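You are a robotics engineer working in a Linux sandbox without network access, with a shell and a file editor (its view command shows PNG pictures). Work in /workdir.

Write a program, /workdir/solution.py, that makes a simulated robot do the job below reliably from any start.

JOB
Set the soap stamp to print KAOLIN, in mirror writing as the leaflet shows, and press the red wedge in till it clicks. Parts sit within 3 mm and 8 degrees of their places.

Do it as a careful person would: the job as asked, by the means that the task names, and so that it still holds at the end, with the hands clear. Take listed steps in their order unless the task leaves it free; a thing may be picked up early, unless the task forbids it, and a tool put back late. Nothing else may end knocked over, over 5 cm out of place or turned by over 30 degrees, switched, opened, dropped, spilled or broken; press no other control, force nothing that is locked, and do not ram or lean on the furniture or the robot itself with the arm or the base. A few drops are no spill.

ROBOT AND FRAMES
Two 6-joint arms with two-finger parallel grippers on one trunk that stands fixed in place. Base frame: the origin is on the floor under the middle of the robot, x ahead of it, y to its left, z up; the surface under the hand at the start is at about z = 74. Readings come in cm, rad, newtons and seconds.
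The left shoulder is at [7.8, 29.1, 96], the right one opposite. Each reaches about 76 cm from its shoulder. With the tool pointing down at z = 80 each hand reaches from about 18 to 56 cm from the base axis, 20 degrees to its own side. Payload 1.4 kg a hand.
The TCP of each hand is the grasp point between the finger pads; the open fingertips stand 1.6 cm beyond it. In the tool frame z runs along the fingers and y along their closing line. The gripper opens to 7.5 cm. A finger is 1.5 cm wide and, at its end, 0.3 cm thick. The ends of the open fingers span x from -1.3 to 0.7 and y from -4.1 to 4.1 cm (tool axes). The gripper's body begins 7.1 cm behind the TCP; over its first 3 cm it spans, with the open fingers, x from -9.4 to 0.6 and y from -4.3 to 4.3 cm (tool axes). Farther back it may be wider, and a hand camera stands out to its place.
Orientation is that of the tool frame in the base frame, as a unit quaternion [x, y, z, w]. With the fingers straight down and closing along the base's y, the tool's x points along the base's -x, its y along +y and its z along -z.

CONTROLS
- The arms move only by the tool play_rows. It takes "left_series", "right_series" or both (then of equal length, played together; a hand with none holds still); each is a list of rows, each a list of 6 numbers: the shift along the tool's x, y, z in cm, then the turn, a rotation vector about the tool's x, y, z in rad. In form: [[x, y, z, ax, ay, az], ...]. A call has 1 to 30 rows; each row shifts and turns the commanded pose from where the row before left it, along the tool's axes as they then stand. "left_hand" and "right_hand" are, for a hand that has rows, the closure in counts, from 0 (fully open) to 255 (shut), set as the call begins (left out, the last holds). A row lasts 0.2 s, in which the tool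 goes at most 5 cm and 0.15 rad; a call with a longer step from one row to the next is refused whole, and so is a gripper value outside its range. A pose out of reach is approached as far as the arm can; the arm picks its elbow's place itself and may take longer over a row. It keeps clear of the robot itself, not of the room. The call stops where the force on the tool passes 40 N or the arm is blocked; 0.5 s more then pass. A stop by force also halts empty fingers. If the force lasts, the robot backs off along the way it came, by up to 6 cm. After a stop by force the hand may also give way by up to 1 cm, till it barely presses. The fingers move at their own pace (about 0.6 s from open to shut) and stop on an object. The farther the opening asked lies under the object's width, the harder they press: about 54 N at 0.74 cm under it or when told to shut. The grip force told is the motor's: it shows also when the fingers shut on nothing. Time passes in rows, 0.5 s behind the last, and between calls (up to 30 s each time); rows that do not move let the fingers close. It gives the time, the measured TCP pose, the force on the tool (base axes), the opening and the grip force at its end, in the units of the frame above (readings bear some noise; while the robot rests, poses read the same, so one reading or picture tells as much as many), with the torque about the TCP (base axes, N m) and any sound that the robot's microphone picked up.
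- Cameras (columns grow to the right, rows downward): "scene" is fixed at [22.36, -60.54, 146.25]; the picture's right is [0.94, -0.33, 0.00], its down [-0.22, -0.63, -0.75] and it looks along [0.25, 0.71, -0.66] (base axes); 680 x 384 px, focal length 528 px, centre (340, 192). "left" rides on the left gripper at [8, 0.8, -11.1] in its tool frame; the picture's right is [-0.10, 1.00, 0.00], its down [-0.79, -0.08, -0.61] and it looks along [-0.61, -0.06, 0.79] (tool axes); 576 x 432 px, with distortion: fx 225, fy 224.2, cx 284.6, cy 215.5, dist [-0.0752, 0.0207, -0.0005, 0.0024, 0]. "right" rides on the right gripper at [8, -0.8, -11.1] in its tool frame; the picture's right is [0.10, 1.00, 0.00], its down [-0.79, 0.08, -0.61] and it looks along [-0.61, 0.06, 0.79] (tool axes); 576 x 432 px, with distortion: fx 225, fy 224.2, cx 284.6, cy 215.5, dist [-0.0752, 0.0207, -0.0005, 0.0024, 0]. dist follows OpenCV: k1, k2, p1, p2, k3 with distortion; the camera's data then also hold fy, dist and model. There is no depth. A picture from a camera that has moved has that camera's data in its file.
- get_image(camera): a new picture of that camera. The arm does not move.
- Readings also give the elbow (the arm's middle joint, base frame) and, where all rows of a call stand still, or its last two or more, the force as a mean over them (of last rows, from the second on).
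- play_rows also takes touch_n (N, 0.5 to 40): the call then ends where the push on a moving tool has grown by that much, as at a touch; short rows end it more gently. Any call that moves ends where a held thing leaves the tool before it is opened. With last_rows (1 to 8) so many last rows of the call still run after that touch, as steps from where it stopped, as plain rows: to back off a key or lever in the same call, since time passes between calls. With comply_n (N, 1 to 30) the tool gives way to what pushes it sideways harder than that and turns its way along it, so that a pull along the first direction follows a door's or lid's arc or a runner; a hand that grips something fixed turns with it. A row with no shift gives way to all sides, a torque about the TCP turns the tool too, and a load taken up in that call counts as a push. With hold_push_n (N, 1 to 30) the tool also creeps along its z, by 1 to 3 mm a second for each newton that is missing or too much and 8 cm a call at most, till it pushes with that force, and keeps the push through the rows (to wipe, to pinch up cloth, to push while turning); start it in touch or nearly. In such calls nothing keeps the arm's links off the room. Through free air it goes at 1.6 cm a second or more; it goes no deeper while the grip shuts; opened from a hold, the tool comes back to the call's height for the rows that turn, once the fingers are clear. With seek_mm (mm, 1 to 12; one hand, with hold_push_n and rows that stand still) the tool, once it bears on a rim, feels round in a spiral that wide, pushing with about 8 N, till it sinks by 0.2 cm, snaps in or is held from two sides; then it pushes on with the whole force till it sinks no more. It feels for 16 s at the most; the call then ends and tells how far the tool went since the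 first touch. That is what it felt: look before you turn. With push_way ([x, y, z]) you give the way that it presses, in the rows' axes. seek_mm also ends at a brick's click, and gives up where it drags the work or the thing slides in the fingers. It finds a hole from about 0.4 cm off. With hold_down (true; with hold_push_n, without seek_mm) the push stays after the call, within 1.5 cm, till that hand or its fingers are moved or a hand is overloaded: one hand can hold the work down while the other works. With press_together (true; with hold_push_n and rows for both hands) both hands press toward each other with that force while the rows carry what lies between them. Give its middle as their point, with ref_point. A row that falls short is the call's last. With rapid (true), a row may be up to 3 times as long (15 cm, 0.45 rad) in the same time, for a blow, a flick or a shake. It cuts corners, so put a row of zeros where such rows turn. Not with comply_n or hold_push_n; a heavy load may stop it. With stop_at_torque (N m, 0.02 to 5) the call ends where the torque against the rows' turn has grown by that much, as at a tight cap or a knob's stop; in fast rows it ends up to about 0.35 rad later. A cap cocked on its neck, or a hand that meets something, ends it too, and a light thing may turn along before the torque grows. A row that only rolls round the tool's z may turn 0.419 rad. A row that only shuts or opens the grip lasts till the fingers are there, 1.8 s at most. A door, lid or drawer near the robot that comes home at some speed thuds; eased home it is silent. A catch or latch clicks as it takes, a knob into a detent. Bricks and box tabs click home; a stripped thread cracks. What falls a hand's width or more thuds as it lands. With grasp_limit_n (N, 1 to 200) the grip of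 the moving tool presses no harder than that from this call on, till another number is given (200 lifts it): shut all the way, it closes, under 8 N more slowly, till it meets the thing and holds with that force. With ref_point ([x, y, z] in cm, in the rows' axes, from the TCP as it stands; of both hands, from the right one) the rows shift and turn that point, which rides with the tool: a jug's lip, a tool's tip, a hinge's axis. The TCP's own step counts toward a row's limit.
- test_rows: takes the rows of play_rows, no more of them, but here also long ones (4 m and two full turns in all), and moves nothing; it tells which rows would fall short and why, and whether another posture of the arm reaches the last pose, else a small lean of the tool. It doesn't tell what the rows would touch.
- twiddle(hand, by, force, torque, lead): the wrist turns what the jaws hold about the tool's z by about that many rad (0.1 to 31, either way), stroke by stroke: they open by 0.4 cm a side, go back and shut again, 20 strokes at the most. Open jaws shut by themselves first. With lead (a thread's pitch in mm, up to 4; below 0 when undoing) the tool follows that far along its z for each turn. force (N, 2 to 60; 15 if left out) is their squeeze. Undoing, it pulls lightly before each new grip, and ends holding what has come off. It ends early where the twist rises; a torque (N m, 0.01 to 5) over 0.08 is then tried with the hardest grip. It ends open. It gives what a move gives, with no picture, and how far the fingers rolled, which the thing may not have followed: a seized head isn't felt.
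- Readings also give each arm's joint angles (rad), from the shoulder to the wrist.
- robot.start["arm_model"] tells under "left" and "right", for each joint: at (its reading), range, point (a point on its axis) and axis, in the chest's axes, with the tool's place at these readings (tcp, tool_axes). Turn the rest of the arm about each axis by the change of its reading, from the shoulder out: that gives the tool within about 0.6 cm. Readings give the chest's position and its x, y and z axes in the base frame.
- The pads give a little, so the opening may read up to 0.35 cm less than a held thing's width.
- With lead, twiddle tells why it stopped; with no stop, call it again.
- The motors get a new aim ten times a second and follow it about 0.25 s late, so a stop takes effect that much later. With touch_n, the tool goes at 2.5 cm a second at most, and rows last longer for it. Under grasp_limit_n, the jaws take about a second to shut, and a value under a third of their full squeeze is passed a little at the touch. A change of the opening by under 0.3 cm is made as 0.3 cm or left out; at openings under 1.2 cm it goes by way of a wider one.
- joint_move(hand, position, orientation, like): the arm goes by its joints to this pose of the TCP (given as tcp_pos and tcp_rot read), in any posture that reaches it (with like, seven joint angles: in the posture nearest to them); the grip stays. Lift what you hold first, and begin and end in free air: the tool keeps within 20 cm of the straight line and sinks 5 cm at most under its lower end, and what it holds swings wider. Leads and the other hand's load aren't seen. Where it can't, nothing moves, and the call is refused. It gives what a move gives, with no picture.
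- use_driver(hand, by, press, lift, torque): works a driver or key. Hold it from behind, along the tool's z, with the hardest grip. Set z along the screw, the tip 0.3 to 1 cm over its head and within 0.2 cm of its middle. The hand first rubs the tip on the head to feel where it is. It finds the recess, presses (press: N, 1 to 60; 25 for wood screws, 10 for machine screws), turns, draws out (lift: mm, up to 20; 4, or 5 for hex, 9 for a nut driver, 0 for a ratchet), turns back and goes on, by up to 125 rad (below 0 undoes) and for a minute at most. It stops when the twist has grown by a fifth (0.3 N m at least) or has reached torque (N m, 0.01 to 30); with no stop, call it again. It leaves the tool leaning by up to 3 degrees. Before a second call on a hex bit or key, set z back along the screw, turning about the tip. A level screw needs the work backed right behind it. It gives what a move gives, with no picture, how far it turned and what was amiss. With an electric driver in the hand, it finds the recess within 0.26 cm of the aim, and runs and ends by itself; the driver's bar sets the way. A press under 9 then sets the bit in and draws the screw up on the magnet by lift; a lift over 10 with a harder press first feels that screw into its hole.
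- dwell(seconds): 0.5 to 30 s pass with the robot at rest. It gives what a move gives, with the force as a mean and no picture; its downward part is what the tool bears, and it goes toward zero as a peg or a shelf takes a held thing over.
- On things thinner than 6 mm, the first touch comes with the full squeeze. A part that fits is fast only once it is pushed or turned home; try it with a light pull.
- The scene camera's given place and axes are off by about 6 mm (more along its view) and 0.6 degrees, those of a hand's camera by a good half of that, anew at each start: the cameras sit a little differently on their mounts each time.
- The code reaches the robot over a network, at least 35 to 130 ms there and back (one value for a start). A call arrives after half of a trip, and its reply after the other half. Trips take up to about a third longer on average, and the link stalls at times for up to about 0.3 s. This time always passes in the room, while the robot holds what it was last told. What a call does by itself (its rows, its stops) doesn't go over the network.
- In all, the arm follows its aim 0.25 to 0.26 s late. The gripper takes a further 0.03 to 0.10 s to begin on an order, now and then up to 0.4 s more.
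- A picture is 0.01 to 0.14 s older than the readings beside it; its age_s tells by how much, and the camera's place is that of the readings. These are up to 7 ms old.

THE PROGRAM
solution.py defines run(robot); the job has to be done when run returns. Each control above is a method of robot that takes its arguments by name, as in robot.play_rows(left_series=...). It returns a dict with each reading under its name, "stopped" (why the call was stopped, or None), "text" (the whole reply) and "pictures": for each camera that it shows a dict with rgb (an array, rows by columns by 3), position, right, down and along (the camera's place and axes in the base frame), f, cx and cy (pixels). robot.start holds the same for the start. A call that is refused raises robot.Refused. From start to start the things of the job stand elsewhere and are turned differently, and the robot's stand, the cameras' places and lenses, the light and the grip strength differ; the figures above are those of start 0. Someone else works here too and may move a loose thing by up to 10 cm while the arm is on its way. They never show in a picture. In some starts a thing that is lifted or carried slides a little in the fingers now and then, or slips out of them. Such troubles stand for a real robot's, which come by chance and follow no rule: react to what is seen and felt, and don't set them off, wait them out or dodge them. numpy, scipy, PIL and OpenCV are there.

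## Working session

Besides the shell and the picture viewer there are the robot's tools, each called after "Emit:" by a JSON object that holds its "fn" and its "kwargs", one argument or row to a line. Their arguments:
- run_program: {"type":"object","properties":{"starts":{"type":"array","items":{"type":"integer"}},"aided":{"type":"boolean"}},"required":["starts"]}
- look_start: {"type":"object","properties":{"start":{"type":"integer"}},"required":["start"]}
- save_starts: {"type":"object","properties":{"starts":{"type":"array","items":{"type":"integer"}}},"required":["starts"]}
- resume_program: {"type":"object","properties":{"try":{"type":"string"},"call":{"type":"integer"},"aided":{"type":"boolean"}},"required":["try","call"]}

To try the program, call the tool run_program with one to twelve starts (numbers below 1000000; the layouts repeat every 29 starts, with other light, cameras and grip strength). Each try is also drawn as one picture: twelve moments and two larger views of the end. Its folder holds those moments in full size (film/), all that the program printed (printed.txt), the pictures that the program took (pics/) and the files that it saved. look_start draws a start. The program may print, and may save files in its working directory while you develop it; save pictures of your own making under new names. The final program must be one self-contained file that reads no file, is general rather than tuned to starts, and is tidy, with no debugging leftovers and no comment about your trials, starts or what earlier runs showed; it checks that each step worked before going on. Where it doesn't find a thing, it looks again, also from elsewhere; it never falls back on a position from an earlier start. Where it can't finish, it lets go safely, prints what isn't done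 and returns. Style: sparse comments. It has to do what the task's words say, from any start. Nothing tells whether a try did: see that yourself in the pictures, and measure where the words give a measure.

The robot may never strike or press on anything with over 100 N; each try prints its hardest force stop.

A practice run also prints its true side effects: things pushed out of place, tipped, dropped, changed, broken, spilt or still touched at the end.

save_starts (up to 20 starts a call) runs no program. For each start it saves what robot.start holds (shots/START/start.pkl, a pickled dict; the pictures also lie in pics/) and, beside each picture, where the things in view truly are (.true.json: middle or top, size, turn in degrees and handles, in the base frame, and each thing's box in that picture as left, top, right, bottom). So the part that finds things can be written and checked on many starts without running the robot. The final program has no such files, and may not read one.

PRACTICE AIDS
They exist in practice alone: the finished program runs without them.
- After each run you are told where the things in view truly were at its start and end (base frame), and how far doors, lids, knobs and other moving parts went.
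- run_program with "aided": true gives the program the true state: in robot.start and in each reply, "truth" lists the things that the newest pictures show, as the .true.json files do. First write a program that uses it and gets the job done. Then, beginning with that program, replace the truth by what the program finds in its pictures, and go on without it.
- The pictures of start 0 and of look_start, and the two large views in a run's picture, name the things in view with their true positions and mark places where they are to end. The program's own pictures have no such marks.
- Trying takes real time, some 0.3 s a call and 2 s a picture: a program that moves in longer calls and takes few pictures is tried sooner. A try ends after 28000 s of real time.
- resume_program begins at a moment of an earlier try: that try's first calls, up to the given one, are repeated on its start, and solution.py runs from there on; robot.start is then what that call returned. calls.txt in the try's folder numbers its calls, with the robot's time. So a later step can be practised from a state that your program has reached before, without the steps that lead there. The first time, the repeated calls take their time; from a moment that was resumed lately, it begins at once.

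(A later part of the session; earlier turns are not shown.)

```bash
cd /workdir && wc -l src/*.py dev/*.py && cat src/p1_geom.py && cat src/p4_plan.py
```

```text
   209 src/p1_geom.py
   477 src/p2_vision.py
   502 src/p3_world.py
   293 src/p4_plan.py
   111 src/p5_motion.py
   333 src/p6_job.py
    17 dev/an4.py
    17 dev/b1.py
     5 dev/b2.py
    87 dev/dbg.py
    22 dev/e1.py
    22 dev/e10.py
    10 dev/e11.py
    15 dev/e12.py
    40 dev/e2.py
    26 dev/e3.py
    23 dev/e4.py
    49 dev/e5.py
    34 dev/e6.py
    36 dev/e7.py
    42 dev/e8.py
    21 dev/e9.py
     6 dev/ed.py
    26 dev/fit0.py
    86 dev/fit1.py
    23 dev/gl0.py
    14 dev/k1.py
    34 dev/kin0.py
    11 dev/lay.py
    25 dev/lib.py
    11 dev/mont.py
    25 dev/pl.py
    40 dev/pv.py
    15 dev/rp.py
    16 dev/sab.py
    11 dev/sm.py
    22 dev/t1.py
    34 dev/t10.py
    24 dev/t11.py
    15 dev/t2.py
    44 dev/t3.py
    22 dev/t4.py
    11 dev/t5.py
    15 dev/t6.py
    20 dev/t7.py
    30 dev/t8.py
    28 dev/t9.py
     6 dev/v1.py
     6 dev/v2.py
     7 dev/v3.py
    12 dev/v4.py
    27 dev/w1.py
     9 dev/w2.py
    12 dev/w3.py
     9 dev/x1.py
     9 dev/x2.py
    35 dev/x3.py
    60 dev/x4.py
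    11 dev/x5.py
    13 dev/x6.py
    10 dev/x7.py
    14 dev/x8.py
    26 dev/x9.py
    63 dev/xlib.py
    91 dev/ylib.py
  3419 total
"""Sets the soap stamp to print KAOLIN and locks it with the red wedge.

Lengths are in cm, angles in rad, and a pose is a 4x4 matrix. The holder's x runs along its
channel toward the red end; a part's x is its width, y the letter's up, z its height.
"""
from dataclasses import dataclass
from functools import lru_cache, partial
from itertools import product

import cv2
import numpy as np
from scipy import ndimage
from scipy.spatial.transform import Rotation

inv = np.linalg.inv
norm = np.linalg.norm
deg = np.radians
UP = np.array([0.0, 0.0, 1.0])
HANDS = ("left", "right")
SIDE = {"left": 1, "right": -1}


# ---------------------------------------------------------------- poses

def turn(vector):
    return cv2.Rodrigues(np.asarray(vector, float))[0]


def turn_of(R):
    return Rotation.from_matrix(R[:3, :3]).as_rotvec()


def pose(position=(0, 0, 0), R=None):
    T = np.eye(4)
    T[:3, 3] = position
    if R is not None:
        T[:3, :3] = R
    return T


def step(x):
    return pose(x[:3], turn(x[3:6]))


def step_between(A, B):
    D = inv(A) @ B
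    return np.r_[D[:3, 3], turn_of(D)]


def spin(angle):
    return pose(R=turn([0, 0, angle]))


def raised(T, height):
    return pose(height * UP) @ T


def apply(T, points):
    return np.asarray(points, float) @ T[:3, :3].T + T[:3, 3]


def heading(T):
    return np.arctan2(T[1, 0], T[0, 0])


def wrap(angle, period=2 * np.pi):
    return (angle + period / 2) % period - period / 2


def jacobian(function, x, h=1e-4):
    y = function(x)
    return np.stack([(function(x + h * e) - y) / h for e in np.eye(len(x))], -1)


def facing(yaw, tilt):
    """Tool axes: fingers down, the camera behind, tipped forward by tilt and turned by yaw."""
    return turn([0, 0, yaw]) @ turn([0, np.pi - tilt, 0])


# ---------------------------------------------------------------- arms

UPPER_ARM, FOREARM, CRANK = 26.4, np.hypot(24.5, 6.0), np.arctan2(6.0, 24.5)
SHOULDER_OUT, WRIST_LINK = 2.0, 7.405
TCP_IN_WRIST = np.array([4.4, 0.0, 16.62])
JOINT_LOW = np.array([-2.5, -1.53, 0.36, -1.53, -1.53, -2.05])
JOINT_HIGH = np.array([2.5, 2.05, 3.05, 1.53, 1.53, 2.05])


def forward(base, q):
    """Joints: base, shoulder, elbow, wrist pitch, wrist yaw, wrist roll."""
    fore = q[1] + q[2] - CRANK
    wrist = np.array([SHOULDER_OUT + UPPER_ARM * np.sin(q[1]) + FOREARM * np.sin(fore), 0,
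                      UPPER_ARM * np.cos(q[1]) + FOREARM * np.cos(fore)])
    R = turn([0, q[1] + q[2] + q[3], 0])
    wrist += WRIST_LINK * R[:, 2]
    R = R @ turn([q[4], 0, 0]) @ turn([0, 0, q[5]])
    return pose(base, turn([0, 0, q[0]])) @ pose(wrist + R @ TCP_IN_WRIST, R)


def inverse(base, T):
    """Joints for one pose or a stack of them; an arm too short comes out overstretched."""
    R = T[..., :3, :3]
    w = T[..., :3, 3] - R @ TCP_IN_WRIST - base
    swing = np.arctan2(w[..., 1], w[..., 0])
    c, s = np.cos(swing)[..., None], np.sin(swing)[..., None]
    out, across = c * R[..., 0, :] + s * R[..., 1, :], c * R[..., 1, :] - s * R[..., 0, :]
    pitch = np.arctan2(out[..., 2], R[..., 2, 2]) % (2 * np.pi)
    r = np.hypot(w[..., 0], w[..., 1]) - WRIST_LINK * np.sin(pitch) - SHOULDER_OUT
    z = w[..., 2] - WRIST_LINK * np.cos(pitch)
    bend = np.arccos(np.clip((r * r + z * z - UPPER_ARM ** 2 - FOREARM ** 2)
                             / (2 * UPPER_ARM * FOREARM), -1, 1))
    lean = np.arctan2(r, z) - np.arctan2(FOREARM * np.sin(bend), UPPER_ARM + FOREARM * np.cos(bend))
    return np.stack([swing, lean, bend + CRANK, pitch - lean - bend - CRANK,
                     -np.arcsin(np.clip(across[..., 2], -1, 1)),
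                     np.arctan2(across[..., 0], across[..., 1])], -1)


def joint_room(q):
    """How far the joints are from their ends; 1 leaves just enough for corrections."""
    return (np.minimum(q - JOINT_LOW, JOINT_HIGH - q) / [0.1, 0.1, 0.24, 0.07, 0.1, 0.1]).min()


# ---------------------------------------------------------------- parts

WEDGE, HOLDER, TABLE, HAND = "wedge", "holder", "table", "hand"
ORDER = ("N", "I", "L", "O", "A", "K", WEDGE)
SYMMETRIC = ("N", "I", "O", WEDGE)
STROKES = {
    "N": [[(-1, 1), (-1, -1), (1, 1), (1, -1)]],
    "I": [[(0, 1), (0, -1)]],
    "L": [[(1, 1), (1, -1), (-1, -1)]],
    "O": [[(np.cos(a), np.sin(a)) for a in np.linspace(0, 2 * np.pi, 17)]],
    "A": [[(-1, -1), (0, 1), (1, -1)], [(-.7, -.43), (.7, -.43)]],
    "K": [[(1, 1), (1, -1)], [(-1, 1), (1, -.25)], [(.22, .2), (-1, -1)]],
    "E": [[(-1, 1), (1, 1), (1, -1), (-1, -1)], [(1, 0), (-.6, 0)]],
    "T": [[(-1, 1), (1, 1)], [(0, 1), (0, -1)]],
}
GLYPH_HALF, STROKE_RADIUS = np.array([0.43, 0.68]), 0.122
RELIEF = 0.28
SIZE = {name: np.array([1.0 if name == "I" else 1.4, 2.0, 2.4]) for name in STROKES}
SIZE[WEDGE] = np.array([1.4, 2.0, 2.1])
WEDGE_FOOT = np.array([0.3, 0.03, 0.8])

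BASE_HALF = np.array([6.3, 2.6])
FRAME_HALF, FRAME_FOOT, RIM = np.array([5.5, 1.82]), 2.6, 3.6
MOUTH_HALF, FLOOR = np.array([4.84, 1.15]), 2.7
CHANNEL_HALF = 4.7
STRIPE, PATCH = (4.95, 5.41, 1.58), (3.42, 4.58, 0.88)


def slot(name):
    """The part's pose in the holder when the row is closed up."""
    before = sum(SIZE[other][0] for other in ORDER[:ORDER.index(name)])
    return pose((before + SIZE[name][0] / 2 - CHANNEL_HALF, 0, FLOOR + SIZE[name][2] / 2))


def box_corners(half, low, high):
    return np.array([(x * half[0], y * half[1], z) for z in (low, high)
                     for x, y in ((-1, -1), (1, -1), (1, 1), (-1, 1))])


def shoulder(name):
    """Height of the top of the part's flat sides over its middle."""
    return SIZE[name][2] / 2 - (0 if name == WEDGE else RELIEF)


@lru_cache(None)
def solid(name):
    """Corners about the part's middle, and its faces, anticlockwise from outside, top first."""
    half = SIZE[name] / 2
    if name == WEDGE:
        corners = np.r_[box_corners(half[:2] - WEDGE_FOOT[:2], -half[2], 0)[:4],
                        box_corners(half, WEDGE_FOOT[2] - half[2], half[2])]
    else:
        corners = box_corners(half, -half[2], shoulder(name))
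    top = len(corners) - 4
    sides = [(k + i, k + (i + 1) % 4, k + 4 + (i + 1) % 4, k + 4 + i)
             for k in range(0, top, 4) for i in range(4)]
    return corners, np.array([range(top, top + 4), (3, 2, 1, 0)] + sides)


def outline(name):
    if name == HOLDER:
        return np.r_[box_corners(BASE_HALF, 0, FRAME_FOOT), box_corners(FRAME_HALF, FRAME_FOOT, RIM)]
    return box_corners(SIZE[name] / 2, -SIZE[name][2] / 2, SIZE[name][2] / 2)


def glyph_distance(name, x, y):
    best = np.inf
    for line in STROKES[name]:
        points = np.array(line) * GLYPH_HALF
            d = b - a
            t = np.clip(((x - a[0]) * d[0] + (y - a[1]) * d[1]) / (d @ d), 0, 1)
            best = np.minimum(best, np.hypot(x - a[0] - t * d[0], y - a[1] - t * d[1]))
    return best - STROKE_RADIUS


# ---------------------------------------------------------------- hand

TIP, FINGER_FRONT, PAD, FULL_OPENING = 1.6, 0.57, 0.05, 7.5
# Cuts through a finger: height over its tip, x of its back edge, thickness.
FINGER_CUTS = ((0, -0.68, 0.27), (1.5, -2.2, 0.5), (3.0, -3.9, 0.9), (6.5, -9.0, 3.0))


def finger_pieces(opening, side):
    cuts = [[(x, side * (opening / 2 + PAD + y), TIP - h) for y in (0, thick) for x in (FINGER_FRONT, back)]
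            for h, back, thick in FINGER_CUTS]
    return [np.array(a + b) for a, b in zip(cuts, cuts[1:])]


# ---------------------------------------------------------------- planning

# Balls round the gripper, wrist and camera, with room to spare: x, y, z in the tool, and radius.
HAND_BALLS = np.array([(x, y, -8.3, 2.1) for x in np.linspace(-8.5, -0.3, 4) for y in np.linspace(-3.4, 3.4, 4)]
                      + [(-4.4, 0, z, 5.4) for z in (-13, -17, -21, -25)]
                      + [(9.2, -1.2, -11.3, 2.7), (9.2, 1.2, -11.3, 2.7), (4.5, 0, -13, 3.0)])
FIXED_BOXES = [(pose((0, 0, TABLE_Z - 50)), (200, 200, 50)), (pose((0, 0, 0)), (16.3, 70, 84.5)),
               (pose((0, 0, 0)), (12, 70, 130))]
TILTS = deg([-12, 0, 10, 20, 30, 38, 44])
TIPPING = ((deg(-30), deg(44)), (deg(44), deg(-30)))
OPEN_BY, CONTACT_GRID = 1.3, 0.04
LOOK_RISE, SLOT_RISE = 5.0, 3.6
LIFT = np.array([0, -1, 0, 1, 0, 0])


@lru_cache(None)
def hand_balls(opening):
    heights, backs, thicknesses = np.transpose(FINGER_CUTS)
    fingers = [(x, side * (opening / 2 + np.interp(h, heights, thicknesses)), TIP - h, 0.25 + 0.08 * h)
               for h in (0, 0.7, 1.4, 2.2, 3.2, 4.7, 6.5) for side in (-1, 1)
               for x in np.linspace(np.interp(h, heights, backs), FINGER_FRONT, 3 + int(h / 2))]
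    return np.r_[HAND_BALLS, fingers]


def box_of(name, M):
    if name == HOLDER:
        return M, (*BASE_HALF, RIM)
    return M, SIZE[name] / 2


def box_distances(boxes, points):
    frames, halves = np.array([inv(M) for M, _ in boxes]), np.array([half for _, half in boxes])
    beyond = abs(points @ frames[:, :3, :3].transpose(0, 2, 1) + frames[:, None, :3, 3]) - halves[:, None]
    return (norm(np.maximum(beyond, 0), axis=-1) + np.minimum(beyond.max(-1), 0)).min(0)


@lru_cache(None)
def finger_contact(tilt, depth):
    """Where a finger's face lies within depth of its lowest point, and the TCP's height over that point."""
    heights, backs, _ = np.transpose(FINGER_CUTS)
    x, h = np.meshgrid(np.arange(FINGER_FRONT, -4, -CONTACT_GRID), np.arange(0, 3, CONTACT_GRID))
    points = np.stack([x, 0 * x, TIP - h], -1)[x > np.interp(h, heights, backs)] @ facing(0, tilt).T
    lowest = points[:, 2].min()
    return points[points[:, 2] < lowest + depth, 0], -lowest


@dataclass
class Grip:
    hand: str
    tool: np.ndarray
    width: float
    merit: float
    goal: np.ndarray = None


def grip_on(hand, name, M, yaw, tilt, tip_height, shun=0):
    """A grip across a block at M, in its frame; the fingers don't overhang the side opposite to shun."""
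    level = pose(M[:3, 3]) @ spin(yaw)
    corners = apply(inv(level) @ M, solid(name)[0])
    low, high = corners.min(0), corners.max(0)
    xs, tcp_height = finger_contact(tilt, round(high[2] - low[2] - tip_height, 1))
    offset = -xs.mean()
    if shun:
        offset = shun * max(shun * offset, 0.12 - high[0] - (shun * xs).min())
    area = np.sum(abs(xs + offset) < high[0]) * CONTACT_GRID ** 2
    tool = inv(M) @ level @ pose((offset, 0, low[2] + tip_height + tcp_height), facing(0, tilt))
    return Grip(hand, tool, high[1] - low[1], 2 * min(area, 0.9) - 5 * (tilt - deg(12)) ** 2)


def level_heading(M):
    axis = M[:3, abs(M[2, :3]).argmin()]
    return np.arctan2(axis[1], axis[0])


def best_of(grips):
    return max((grip for grip in grips if grip.merit > -np.inf), key=lambda grip: grip.merit, default=None)


class Planner:
    def __init__(self, world):
        self.world = world
        self.random = np.random.default_rng(0)
        self.whim = 0.0

    def boxes(self, hand, ignore=()):
        world = self.world
        other = world.limbs[HANDS[hand == HANDS[0]]]
        boxes = FIXED_BOXES + [(other.read_pose @ pose((0.5, 0, -15)), (11, 6.5, 17))]
        boxes += [(pose((*xy, TABLE_Z + 1.2)), (0.9, 0.9, 1.2)) for xy in world.strays()]
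        names = world.on(TABLE) + world.on(HOLDER) + [HOLDER] * (HOLDER in world.parts)
        return boxes + [box_of(name, world.place(name)) for name in names if name not in ignore]

    def clearance(self, poses, balls, boxes):
        points = (balls[:, :3] @ poses[:, :3, :3].transpose(0, 2, 1) + poses[:, None, :3, 3]).reshape(-1, 3)
        radii = np.tile(balls[:, 3], len(poses))
        return min((box_distances(boxes, points) - radii).min(),
                   (self.world.clutter.distance(points) - np.maximum(radii, 0.6)).min())

    def merit(self, hand, T, opening, boxes, rise=LOOK_RISE):
        """How comfortably the tool comes down to T."""
        poses = np.array([raised(T, height) for height in (rise + 1.5, rise / 2, 0)])
        limb = self.world.limbs[hand]
        if joint_room(inverse(limb.base, poses)) < 0:
            return -np.inf
        room = joint_room(limb.joints_for(poses))
        clear = self.clearance(poses, hand_balls(round(opening, 1)), boxes) if room > 1 else -1
        if clear < 0:
            return -np.inf
        return 0.5 * min(room, 3) + 2 * min(clear, 0.6) + self.whim * self.random.normal()

    def insertions(self, name, holder, tilts=TILTS):
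        """The grips with which the part can be set into a holder at this pose."""
        grips, M = [], holder @ slot(name)
        for hand in HANDS:
            boxes = self.boxes(hand, [HOLDER, name] + self.world.on(HOLDER))
            for side, tilt in product((1, -1), tilts):
                grip = grip_on(hand, name, M, heading(M) + np.pi * (side < 0), tilt,
                               RIM - FLOOR + 0.22, side * (name != ORDER[0]))
                grip.merit += self.merit(hand, M @ grip.tool, grip.width + OPEN_BY, boxes, SLOT_RISE)
                grip.merit += 0.12 * side * slot(name)[0, 3]
                grip.goal = np.eye(4)
                grips += [grip] * bool(grip.merit > -np.inf)
        return grips

    def fetching(self, name, M, insertions, boxes):
        """The best grip that takes an upright block from M straight to its slot."""
        grips = []
        for grip, flip in product(insertions, (spin(0), spin(np.pi))[:1 + (name in SYMMETRIC)]):
            merit = self.merit(grip.hand, M @ flip @ grip.tool, grip.width + OPEN_BY, boxes[grip.hand])
            grips.append(Grip(grip.hand, flip @ grip.tool, grip.width, grip.merit + merit, flip))
        return best_of(grips)

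    def free_places(self, name, near):
        boxes = self.boxes(HANDS[0], [name])[len(FIXED_BOXES):]
        places = np.array([(x, y, TABLE_Z + 1) for x in range(28, 57, 3) for y in range(-21, 37, 3)], float)
        places = places[box_distances(boxes, places) > 4, :2]
        cost = norm(places - near, axis=1) + 1.5 * norm((places - (40, 0)) * (1, 0.5), axis=1)
        chosen = []
        for xy in places[np.argsort(cost + 10 * self.whim * self.random.normal(size=len(cost)))]:
            if all(norm(xy - other) > 5 for other in chosen) and self.world.clutter.bare_share(xy, 0, 4) == 1:
                chosen.append(xy)
        return chosen[:10]

    def loose_grips(self, name, M, tilts, boxes):
        """The grips that can take the block off the table."""
        grips = []
        for hand, quarter, tilt in product(HANDS, range(4), tilts):
            grip = grip_on(hand, name, M, level_heading(M) + quarter * np.pi / 2, tilt, 0.9 if upright(M) else 0.4)
            grip.merit += self.merit(hand, M @ grip.tool, grip.width + OPEN_BY, boxes[hand])
            grips += [grip] * bool(grip.merit > -np.inf)
        return sorted(grips, key=lambda grip: -grip.merit)

    def set_down(self, name, grip, R, places, boxes):
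        """The grip with the best goal on the table for a block turned like R about any upright axis."""
        height = -apply(pose(R=R), outline(name))[:, 2].min()
        for xy in places:
            goals = [pose((*xy, TABLE_Z + height)) @ spin(yaw) @ pose(R=R) for yaw in deg(np.arange(0, 360, 30))]
            found = best_of(Grip(grip.hand, grip.tool, grip.width, grip.merit + self.merit(
                grip.hand, goal @ grip.tool, grip.width + OPEN_BY, boxes[grip.hand]), goal) for goal in goals)
            if found:
                return found

    def righting(self, name, M, places, boxes):
        """A grip and a goal that roll a fallen block a quarter turn toward upright."""
        for first, last in TIPPING:
            for grip in self.loose_grips(name, M, [first], boxes):
                axis = (M @ grip.tool)[:3, 1]
                R = turn(axis * (first - last)) @ M[:3, :3]
                found = R[2, 2] > M[2, 2] + 0.5 and self.set_down(name, grip, R, places, boxes)
                if found:
                    return found

    def staging(self, name, M, places, onward, boxes):
        """A grip and a goal on the table from which onward() finds a way."""
        grips, found = self.loose_grips(name, M, TILTS, boxes), []
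        for xy in places:
            for yaw in deg(np.arange(0, 360, 30)):
                goal = pose((*xy, M[2, 3])) @ spin(yaw) @ pose(R=M[:3, :3])
                there = best_of(Grip(grip.hand, grip.tool, grip.width, grip.merit + self.merit(
                    grip.hand, goal @ grip.tool, grip.width + OPEN_BY, boxes[grip.hand]), goal) for grip in grips)
                further = there and onward(goal)
                if further:
                    there.merit += further.merit
                    found.append(there)
            if len(found) > 5:
                break
        return best_of(found)

    def next_move(self, name):
        """A grip on the block, and whether it leads into the holder rather than back to the table."""
        world = self.world
        M, boxes = world.place(name), {hand: self.boxes(hand, [name]) for hand in HANDS}
        places = self.free_places(name, M[:2, 3])
        if upright(M):
            ways = (partial(self.fetching, name, insertions=self.insertions(name, world.place(HOLDER), tilts), boxes=boxes)
                    for tilts in (TILTS[:4], TILTS[:5], TILTS))
        else:
            ways = [partial(self.righting, name, places=places, boxes=boxes)]
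        for onward in ways:
            grip = onward(M)
            if grip:
                return grip, upright(M)
            grip = self.staging(name, M, places, onward, boxes)
            if grip:
                return grip, False
        return None, False

    def unloading(self, limb, name):
        """A goal on the table for the block in the hand."""
        M, grip = self.world.place(name), Grip(limb.hand, inv(self.world.local(name)), limb.opening, 0)
        places, boxes = self.free_places(name, M[:2, 3]), {limb.hand: self.boxes(limb.hand)}
        return (self.set_down(name, grip, resting(name, M)[:3, :3], places, boxes)
                or self.set_down(name, grip, M[:3, :3], places, boxes))

    def pressing(self):
        """A pose of the shut fingers on the wedge's top."""
        grips, M = [], self.world.place(HOLDER) @ slot(WEDGE)
        for hand in HANDS:
            boxes = self.boxes(hand, [HOLDER, WEDGE])
            for yaw, tilt in product(deg(np.arange(0, 360, 30)), TILTS):
                xs, tcp_height = finger_contact(tilt, 0.1)
                tool = pose(R=turn([0, 0, yaw])) @ pose((-xs.mean(), 0, shoulder(WEDGE) + tcp_height), facing(0, tilt))
                merit = self.merit(hand, raised(M @ tool, 0.4), 0, boxes, SLOT_RISE) - 8 * (tilt - deg(5)) ** 2
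                grips.append(Grip(hand, tool, 0, merit - 0.3 * abs(np.sin(yaw))))
        return best_of(grips)

    def viewpoint(self, hand, point, distance, bearing=None):
        """A tool pose from which the camera looks at the point, if possible along this bearing."""
        limb, boxes = self.world.limbs[hand], self.boxes(hand)
        outward = np.arctan2(*(point[:2] - limb.base[:2])[::-1])
        sight, best = turn([0, deg(-18), 0])[:, 2], (-np.inf, None)
        for yaw, tilt, extra in product(deg(np.arange(-120, 121, 30)), deg([0, 12, 24, 32]), (0, 6, 12)):
            R = facing(outward + yaw, tilt)
            T = pose(point - R @ (limb.mount[:3, 3] + (distance + extra) * sight), R)
            if bearing is None:
                astray = abs(yaw) / 4 + 2 * tilt
            else:
                astray = 2 * abs(wrap(outward + yaw - bearing)) + 2 * abs(tilt - deg(24))
            merit = self.merit(hand, T, limb.opening, boxes, 0) - astray - extra / 8
            if merit > best[0] and self.clearance(T[None], self.hand_and_load(limb), boxes) < 2:
                continue
            best = max(best, (merit, T), key=lambda entry: entry[0])
        return best

    def hand_and_load(self, limb):
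        loads = [np.c_[apply(self.world.local(name), outline(name)), np.full(8, 0.3)] for name in self.world.on(limb.hand)]
        return np.vstack([hand_balls(round(limb.opening, 1)), *loads])

    def hemmed_in(self, limb):
        """Whether the hand had better go straight up before it goes anywhere else."""
        balls, boxes = self.hand_and_load(limb), self.boxes(limb.hand)
        here, above = (self.clearance(raised(limb.tool(), height)[None], balls, boxes) for height in (0, 3))
        return here < 0.8 and above > here + 0.2 and joint_room(limb.joints_for(raised(limb.tool(), 3))) > 0.3

    def lifts(self, limb, q):
        """Joints that hold the hand ever higher over where q has it."""
        T, found = forward(limb.base, q), [q]
        for height in (3, 6, 10, 15, 21):
            above = inverse(limb.base, raised(T, height))
            found.append(above if joint_room(above) > 0.5 else np.clip(found[-1] + 0.1 * LIFT, JOINT_LOW + 0.05, JOINT_HIGH - 0.05))
        return found

    def route(self, limb, goal):
        """Joint waypoints to the goal, as low as leaves the hand and its load clear."""
        balls, boxes = self.hand_and_load(limb), self.boxes(limb.hand)
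        boxes[1:3] = [(M, np.subtract(half, 1.5)) for M, half in boxes[1:3]]

        def clear(a, b):
            path = np.linspace(a, b, 2 + int(abs(b - a)[:3].max() / 0.04 + abs(b - a)[3:].max() / 0.15))
            offset = limb.slack(b, 0)
            return self.clearance(np.array([limb.stand() @ forward(limb.base, q + offset) for q in path]), balls, boxes)

        def legs(q):
            least = min(clear(q, q), 1.0) - 0.3
            return [(k, above, clear(q, above) - least) for k, above in enumerate(self.lifts(limb, q))]

        def direct(start, end):
            options = []
            for (up, a, first), (down, b, last) in sorted(product(legs(start), legs(end)), key=lambda p: p[0][0] + p[1][0]):
                options.append((min(first, last, clear(a, b) - 1.2), [a] * (up > 0) + [b] * (down > 0) + [end]))
                if options[-1][0] > 0:
                    break
            return max(options, key=lambda option: option[0])

        spare, waypoints = direct(limb.joints, goal)
        if spare < 0:
            hub = limb.joints_for(pose((34, 18 * SIDE[limb.hand], 98), facing(0, 0)))
            (first, there), (last, onward) = direct(limb.joints, hub), direct(hub, goal)
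            if min(first, last) > spare + 0.2:
                spare, waypoints = min(first, last), there + onward
        return waypoints if spare > -0.8 else None
```

```bash
cd /workdir && cat src/p5_motion.py src/p6_job.py
```

```text
# ---------------------------------------------------------------- motion

class Setback(Exception):
    """A step didn't work; the job goes on from a fresh look."""


class Lost(Setback):
    """A search of the whole table found nothing."""


# A joint starts to follow only once its command leads by this much.
FRICTION = np.array([10, 24, 20, 17, 17, 15]) * 1e-3
REACH = np.array([50, 50, 35, 25, 25, 20])
GRIP_FORCE = 22


class Arm:
    def __init__(self, robot, limb):
        self.robot, self.limb, self.hand = robot, limb, limb.hand
        self.reply = robot.start
        self.command = self.goal = None
        self.bias, self.lean = np.zeros(6), np.zeros(6)
        self.learnt_at = np.zeros(6)

    def call(self, control, **arguments):
        self.reply = getattr(self.robot, control)(**arguments)
        self.limb.read(self.reply)

    def rows(self, rows, **options):
        """Whether all rows were played as given."""
        for k in range(0, len(rows), 30):
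            self.call("play_rows", **{f"{self.hand}_series": np.round(rows[k:k + 30], 6).tolist()}, **options)
            if self.reply["stopped"] or "as far as the arm can" in self.reply["text"]:
                return False
        return True

    def play(self, commands, **options):
        rows, at = [], self.command
        for T in commands:
            whole = step_between(at, T)
            for left in range(int(max(norm(whole[:3]) / 4, norm(whole[3:]) / 0.13)) + 1, 0, -1):
                rows.append(step_between(at, T) / left)
                at = at @ step(rows[-1])
        self.command = None
        if not self.rows(rows, **options):
            raise Setback(f"the {self.hand} arm stopped: {self.reply['stopped'] or 'out of reach'}")
        self.command = at

    def regain(self, height):
        """Rises out of any contact and makes the command known again."""
        goal = self.limb.read_pose[2, 3] + height
        for _ in range(8):
            if self.limb.read_pose[2, 3] >= goal:
                break
            self.rows([np.r_[self.limb.read_pose[2, :3] * 0.7, 0, 0, 0]] * 3)
        q = np.clip(self.limb.joints, JOINT_LOW + 0.02, JOINT_HIGH - 0.02)
        T = forward(self.limb.base, q)
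        self.call("joint_move", hand=self.hand, position=T[:3, 3].tolist(), like=self.reply[f"{self.hand}_joint angles"],
                  orientation=Rotation.from_matrix(T[:3, :3]).as_quat().tolist())
        self.command, self.goal, self.lean = T, self.limb.joints, np.zeros(6)

    def drive(self, waypoints, pace, pause=0, **options):
        """Takes the joint readings through the waypoints, at pace cm a row."""
        commands = []
        for q in waypoints:
            if joint_room(q) < 0:
                raise Setback(f"the {self.hand} arm can't reach that far")
        for q in waypoints:
            move = q - self.goal
            lean = np.where(abs(move) > 0.003, np.sign(move), self.lean)
            path = np.linspace(self.goal, q, int(abs(move * REACH).max() / pace) + 2)
            commands += list(path[int(np.all(lean == self.lean)):] + lean * FRICTION)
            commands += commands[-1:] * pause
            self.goal, self.lean = q, lean
        commands += commands[-1:] * 2
        self.limb.sense = self.lean[0]
        self.play([forward(self.limb.base, np.clip(q + self.bias, JOINT_LOW, JOINT_HIGH)) for q in commands], **options)

    def line(self, A, B, pace=0.5):
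        """Moves the tool straight from where it was sent to, near the true pose A, to the true pose B."""
        whole = step_between(A, B)
        shares = np.linspace(0, 1, int(norm(whole[:3]) / 1.7) + 2)[1:]
        self.drive(self.limb.joints_for(np.array([A @ step(whole * s) for s in shares]), self.lean[0]), pace)

    def rise(self, height):
        T = self.limb.tool(self.goal, self.lean[0])
        self.line(T, raised(T, height), 0.8)

    def approach(self, T, height=1.5, sense=1):
        """Comes down to the true pose T with every joint running the same way each time."""
        above, goal = self.limb.joints_for(np.array([raised(T, height), T]), sense)
        way = np.where(abs(goal - above) > 0.003, np.sign(goal - above), 1)
        way[0] = sense
        self.drive([above, np.clip(above - 1.4 * way * FRICTION, JOINT_LOW, JOINT_HIGH), above, goal], 0.6)
        gain = 0.8 if norm(goal - self.learnt_at) > 0.3 else 0.5
        self.bias = np.clip(self.bias + gain * (goal - self.limb.joints), -0.04, 0.04)
        self.learnt_at = goal

    def open_to(self, width):
        self.play([self.command], **{f"{self.hand}_hand": round(255 * (1 - width / FULL_OPENING))})

    def squeeze(self, force=GRIP_FORCE):
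        self.play([self.command] * 2, grasp_limit_n=force, **{f"{self.hand}_hand": 255})

    def press(self, force):
        """Pushes straight down with this force; tells whether a click was heard."""
        self.command = None
        self.rows(np.zeros((8, 6)), hold_push_n=force, push_way=(-self.limb.tool()[2, :3]).tolist())
        return any(sound in str(self.reply.get("heard", "")) for sound in ("snap", "click"))


# ---------------------------------------------------------------- the job

# Poses high over everything, for the left hand: position, yaw and tilt.
PARK = ((28, 42, 98), 0, 9)
SURVEY = (((31, 24, 96), 0, 5), ((32, 4, 96), -25, 5), ((48, 6, 96), -15, 20), ((47, 28, 96), 5, 15))
HOVER, GAP, SHOVE = RIM - FLOOR + 0.3, 0.45, 0.3
MOST_MOVES, MOST_SETBACKS = 24, 10


def high_pose(hand, position, yaw, tilt):
    return pose(np.multiply(position, (1, SIDE[hand], 1)), facing(deg(yaw) * SIDE[hand], deg(tilt)))


class Job:
    def __init__(self, robot):
        self.robot = robot
        self.world = World(robot.start)
        self.planner = Planner(self.world)
        self.arms = {hand: Arm(robot, limb) for hand, limb in self.world.limbs.items()}
        self.busy = None
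        self.clicked = False

    # ---- looking and travelling

    def look(self, arm, around=None, half=8.0, holder_wanted=False):
        picture = self.robot.get_image(camera=arm.hand)["pictures"][arm.hand]
        area = None if around is None else (np.array(around[:2]), np.broadcast_to(half, 2))
        return self.world.observe(arm.hand, picture, area, holder_wanted)

    def travel(self, arm, T):
        if self.planner.hemmed_in(arm.limb):
            arm.rise(3)
        waypoints = self.planner.route(arm.limb, arm.limb.joints_for(T))
        if waypoints is None:
            raise Setback("no clear way")
        arm.drive(waypoints, 3.5, pause=1)

    def arrive(self, arm, T, sense=1):
        self.travel(arm, raised(T, 1.5))
        arm.approach(T, sense=sense)

    def park(self):
        if self.busy:
            self.travel(self.busy, high_pose(self.busy.hand, *PARK))
            self.busy = None

    def take(self, hand):
        if self.busy is not self.arms[hand]:
            self.park()
            self.busy = self.arms[hand]
        return self.busy

    def survey(self):
        for hand, arm in self.arms.items():
            self.world.observe(hand, self.robot.start["pictures"][hand], WORK_AREA, True)
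            arm.regain(0)
            arm.drive([arm.limb.joints_for(high_pose(hand, *PARK))], 3.5)
        for hand, arm in self.arms.items():
            for entry in SURVEY:
                arm.drive([arm.limb.joints_for(high_pose(hand, *entry))], 3.5, pause=1)
                self.look(arm, *WORK_AREA, True)
            arm.drive([arm.limb.joints_for(high_pose(hand, *PARK))], 3.5)

    def inspect(self, xy, distance, bearing=None, half=12.0):
        """Looks at a place with whichever hand sees it best; tells which parts showed, or None if neither can."""
        loaded = [hand for hand in HANDS if self.world.on(hand)]
        views = {hand: self.planner.viewpoint(hand, np.array([*xy, TABLE_Z + 1.5]), distance, bearing)
                 for hand in loaded or HANDS}
        hand = max(views, key=lambda hand: views[hand][0] + (self.arms[hand] is self.busy))
        if views[hand][1] is None:
            return None
        arm = self.take(hand)
        self.arrive(arm, views[hand][1])
        return self.look(arm, xy, half, True)

    def examine(self, name, xy):
        """Looks at a thing from three sides, to tell whether it is this part and how it lies."""
        world, sightings = self.world, []
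        for bearing in (0, 1.7, -1.7):
            seen = self.inspect(xy, 19, bearing, 6.0)
            if seen is None:
                continue
            near = [other for other in seen if other != HOLDER and norm(world.place(other)[:2, 3] - xy) < 2]
            if set(near) - {WEDGE} or (near and name != WEDGE):
                return
            if not sightings:
                spots = [world.place(other)[:2, 3] for other in near] + [s for s in world.spots if norm(s - xy) < 2]
                if not spots:
                    return
                xy = spots[0]
            sightings.append(world.sighting(self.busy.limb))
        if sightings and not world.see_fallen(name, xy, sightings) and name in world.parts:
            world.forget(name)

    def search(self, name):
        """Looks round where the part was last, then over the whole table."""
        world = self.world
        if name in world.parts:
            return
        last = world.last_place.get(name, WORK_AREA[0])
        grid = sorted(product((32, 47, 60), (-16, 0, 16, 30)), key=lambda xy: norm(xy - last))
        examined = []
        for xy in [last] * (name in world.last_place) + [np.array(xy, float) for xy in grid]:
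            self.inspect(xy, 30, half=16.0)
            if name == WEDGE and name in world.parts and name in world.last_place:
                self.examine(name, world.place(name)[:2, 3])
            for spot in sorted(world.strays(), key=lambda spot: norm(spot - xy)):
                if name in world.parts or name == HOLDER or norm(spot - xy) > 14:
                    break
                if all(norm(spot - old) > 2.5 for old in examined):
                    examined.append(spot)
                    self.examine(name, spot)
            if name in world.parts:
                return
        raise Lost(f"the {name} isn't to be found")

    # ---- handling

    def pick(self, name, grip):
        world, arm = self.world, self.take(grip.hand)
        planned = world.place(name)

        def target():
            return world.place(name) @ grip.tool

        def check(shown):
            if not shown:
                if name in world.parts:
                    world.forget(name)
                raise Setback(f"the {name} isn't where it was")
            moved = step_between(planned, flipped_like(name, world.place(name), planned))
            if norm(moved[:3]) > 1.5 or norm(moved[3:]) > 0.2:
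                raise Setback(f"the {name} has moved")

        arm.open_to(grip.width + OPEN_BY)
        self.arrive(arm, raised(target(), LOOK_RISE))
        check(name in self.look(arm, planned[:3, 3], 7.0) or world.track(arm.limb, name, None if upright(planned) else HAND))
        for _ in range(4):
            arm.approach(raised(target(), 2.0))
            self.look(arm)
            check(world.track(arm.limb, name, HAND))
            miss = inv(target())[:3, :3] @ (arm.limb.tool() - raised(target(), 2.0))[:3, 3]
            if np.all(abs(miss) < (0.17, 0.3, 0.2)):
                break
        arm.line(raised(target(), 2.0), target())
        if arm.limb.tool()[2, 3] > target()[2, 3] + 0.5:
            raise Setback(f"the fingers met something over the {name}")
        arm.squeeze()
        if abs(arm.limb.opening - grip.width + 0.1) > 0.3:
            arm.open_to(grip.width + OPEN_BY)
            world.forget(name)
            raise Setback(f"the fingers missed the {name}")
        world.attach(arm.limb, name)
        arm.rise(LOOK_RISE)
        return arm

    def release(self, arm, name, parent, width):
        self.world.detach(name, parent)
        arm.open_to(width + OPEN_BY)
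        arm.rise(LOOK_RISE)

    def set_down(self, arm, name, grip):
        world = self.world

        def target():
            return grip.goal @ inv(world.local(name))

        self.arrive(arm, raised(target(), LOOK_RISE))
        self.look(arm, grip.goal[:3, 3])
        arm.approach(raised(target(), 1.5))
        arm.line(raised(target(), 1.5), raised(target(), -0.15))
        self.release(arm, name, TABLE, grip.width)

    def insert(self, arm, name, grip):
        world = self.world
        gap = min(world.row_excess(name) + 0.2, 0.35) if name == WEDGE else world.row_excess(name) + GAP
        landing = 0 if name == WEDGE else gap
        asides = [0, 0, 0.2, -0.2]

        def target(along, height):
            return world.place(HOLDER) @ pose((along, asides[0], height)) @ slot(name) @ grip.goal @ inv(world.local(name))

        def miss():
            """How far the block's foot is from its place."""
            foot = apply(inv(world.place(HOLDER)) @ world.place(name), -SIZE[name][2] / 2 * UP)
            return foot - (slot(name)[0, 3], asides[0], FLOOR)

        def look():
            seen = self.look(arm)
            slid = step_between(flipped_like(name, inv(grip.tool), world.local(name)), world.local(name))
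            if name not in seen or norm(slid[:3]) > 0.7 or norm(slid[3:]) > 0.25:
                raise Setback(f"the {name} doesn't sit right in the fingers")
            return HOLDER in seen

        sense = np.sign(arm.limb.joints_for(target(0, 0))[0] - arm.limb.joints_for(target(1, 0))[0])
        self.arrive(arm, target(gap, SLOT_RISE), sense)
        if not look():
            self.find_holder_again()
            self.arrive(arm, target(gap, SLOT_RISE), sense)
            look()
        for _ in range(12):
            arm.approach(target(gap, HOVER), sense=sense)
            if not look() and world.holder_due:
                self.find_holder_again()
                self.arrive(arm, target(gap, SLOT_RISE), sense)
            elif abs(miss()[1]) < 0.1 and abs(miss()[0] - gap) < 0.2:
                arm.line(target(gap, HOVER), target(landing, 0.1))
                world.belief.loosen(HOLDER, NUDGED / 3)
                if miss()[2] < 0.55:
                    break
                asides.append(asides.pop(0))
        else:
            raise Setback(f"the {name} doesn't go into the channel")
        if name != WEDGE:
            arm.line(target(gap, 0.1), target(-SHOVE, 0.05), 0.25)
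            world.belief.loosen(HOLDER, NUDGED)
        self.release(arm, name, HOLDER, grip.width)
        self.look(arm)
        if not world.track(arm.limb, name):
            self.find_holder_again()
            if not world.track(self.busy.limb, name):
                world.forget(name)
                raise Setback(f"the {name} isn't in the channel")

    def find_holder_again(self):
        """Looks at the holder from above; any plan is void if it has moved."""
        before = self.world.place(HOLDER)
        if HOLDER not in (self.inspect(before[:2, 3], 28) or ()):
            self.world.forget(HOLDER)
            raise Setback("the holder isn't where it was")
        moved = step_between(before, self.world.place(HOLDER))
        if norm(moved[:3]) > 1.5 or norm(moved[3:]) > 0.2:
            raise Setback("the holder has moved")

    def set_part(self, name):
        world = self.world
        for wanted in (HOLDER, name):
            self.search(wanted)
        if world.parts[name].parent == TABLE:
            grip, straight = self.planner.next_move(name)
        elif world.excess(name) > (0.3 if name == ORDER[-2] else 0.7):
            grip, straight = best_of(self.planner.insertions(name, world.place(HOLDER))), True
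        else:
            return True
        if grip is None:
            raise Setback(f"the {name} can't be gripped")
        arm = self.pick(name, grip)
        (self.insert if straight else self.set_down)(arm, name, grip)
        return False

    def lock(self):
        world = self.world
        grip = self.planner.pressing()
        if grip is None:
            raise Setback("the wedge can't be reached")
        arm = self.take(grip.hand)

        def target(height):
            return raised(world.place(HOLDER) @ slot(WEDGE) @ grip.tool, height)

        self.arrive(arm, target(SLOT_RISE))
        self.look(arm, holder_wanted=True)
        arm.squeeze(200)
        for _ in range(3):
            arm.approach(target(1.0))
            if HOLDER not in self.look(arm) and world.holder_due:
                self.find_holder_again()
                raise Setback("the holder didn't show under the fingers")
            if norm((arm.limb.tool() - target(1.0))[:2, 3]) < 0.15:
                break
        arm.line(target(1.0), target(-0.1))
        for force in (12, 20, 26, 30):
            if arm.press(force):
                self.clicked = True
                break
        world.belief.loosen(HOLDER, NUDGED)
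        arm.regain(3)
        return self.clicked

    def recover(self):
        """Gets the busy hand free and empty."""
        arm, world = self.busy, self.world
        if arm is None:
            return
        if arm.command is None:
            arm.regain(2.5)
        elif arm.limb.tool()[2, 3] < TABLE_Z + 6:
            arm.rise(3)
        for name in world.on(arm.hand):
            if arm.limb.opening < 0.7:
                world.forget(name)
                arm.open_to(4)
                continue
            grip = self.planner.unloading(arm.limb, name)
            if grip is None:
                raise Setback(f"the {name} can't be set down")
            self.set_down(arm, name, grip)

    def persist(self, step, *arguments):
        """Repeats a step until it tells that it is done."""
        setbacks = 0
        for _ in range(MOST_MOVES):
            self.planner.whim = 0.15 * max(setbacks - 1, 0)
            try:
                self.recover()
                if step(*arguments):
                    return True
            except (Setback, self.robot.Refused) as trouble:
                print("Setback:", trouble)
                setbacks += 5 if isinstance(trouble, Lost) else 1
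                if setbacks >= MOST_SETBACKS:
                    break
        return False

    def withdraw(self):
        self.park()
        return True

    def run(self):
        self.survey()
        for name in ORDER:
            if not self.persist(self.set_part, name):
                print("not set", name)
                break
        else:
            self.persist(self.lock)
        self.persist(self.withdraw)


def run(robot):
    Job(robot).run()
```

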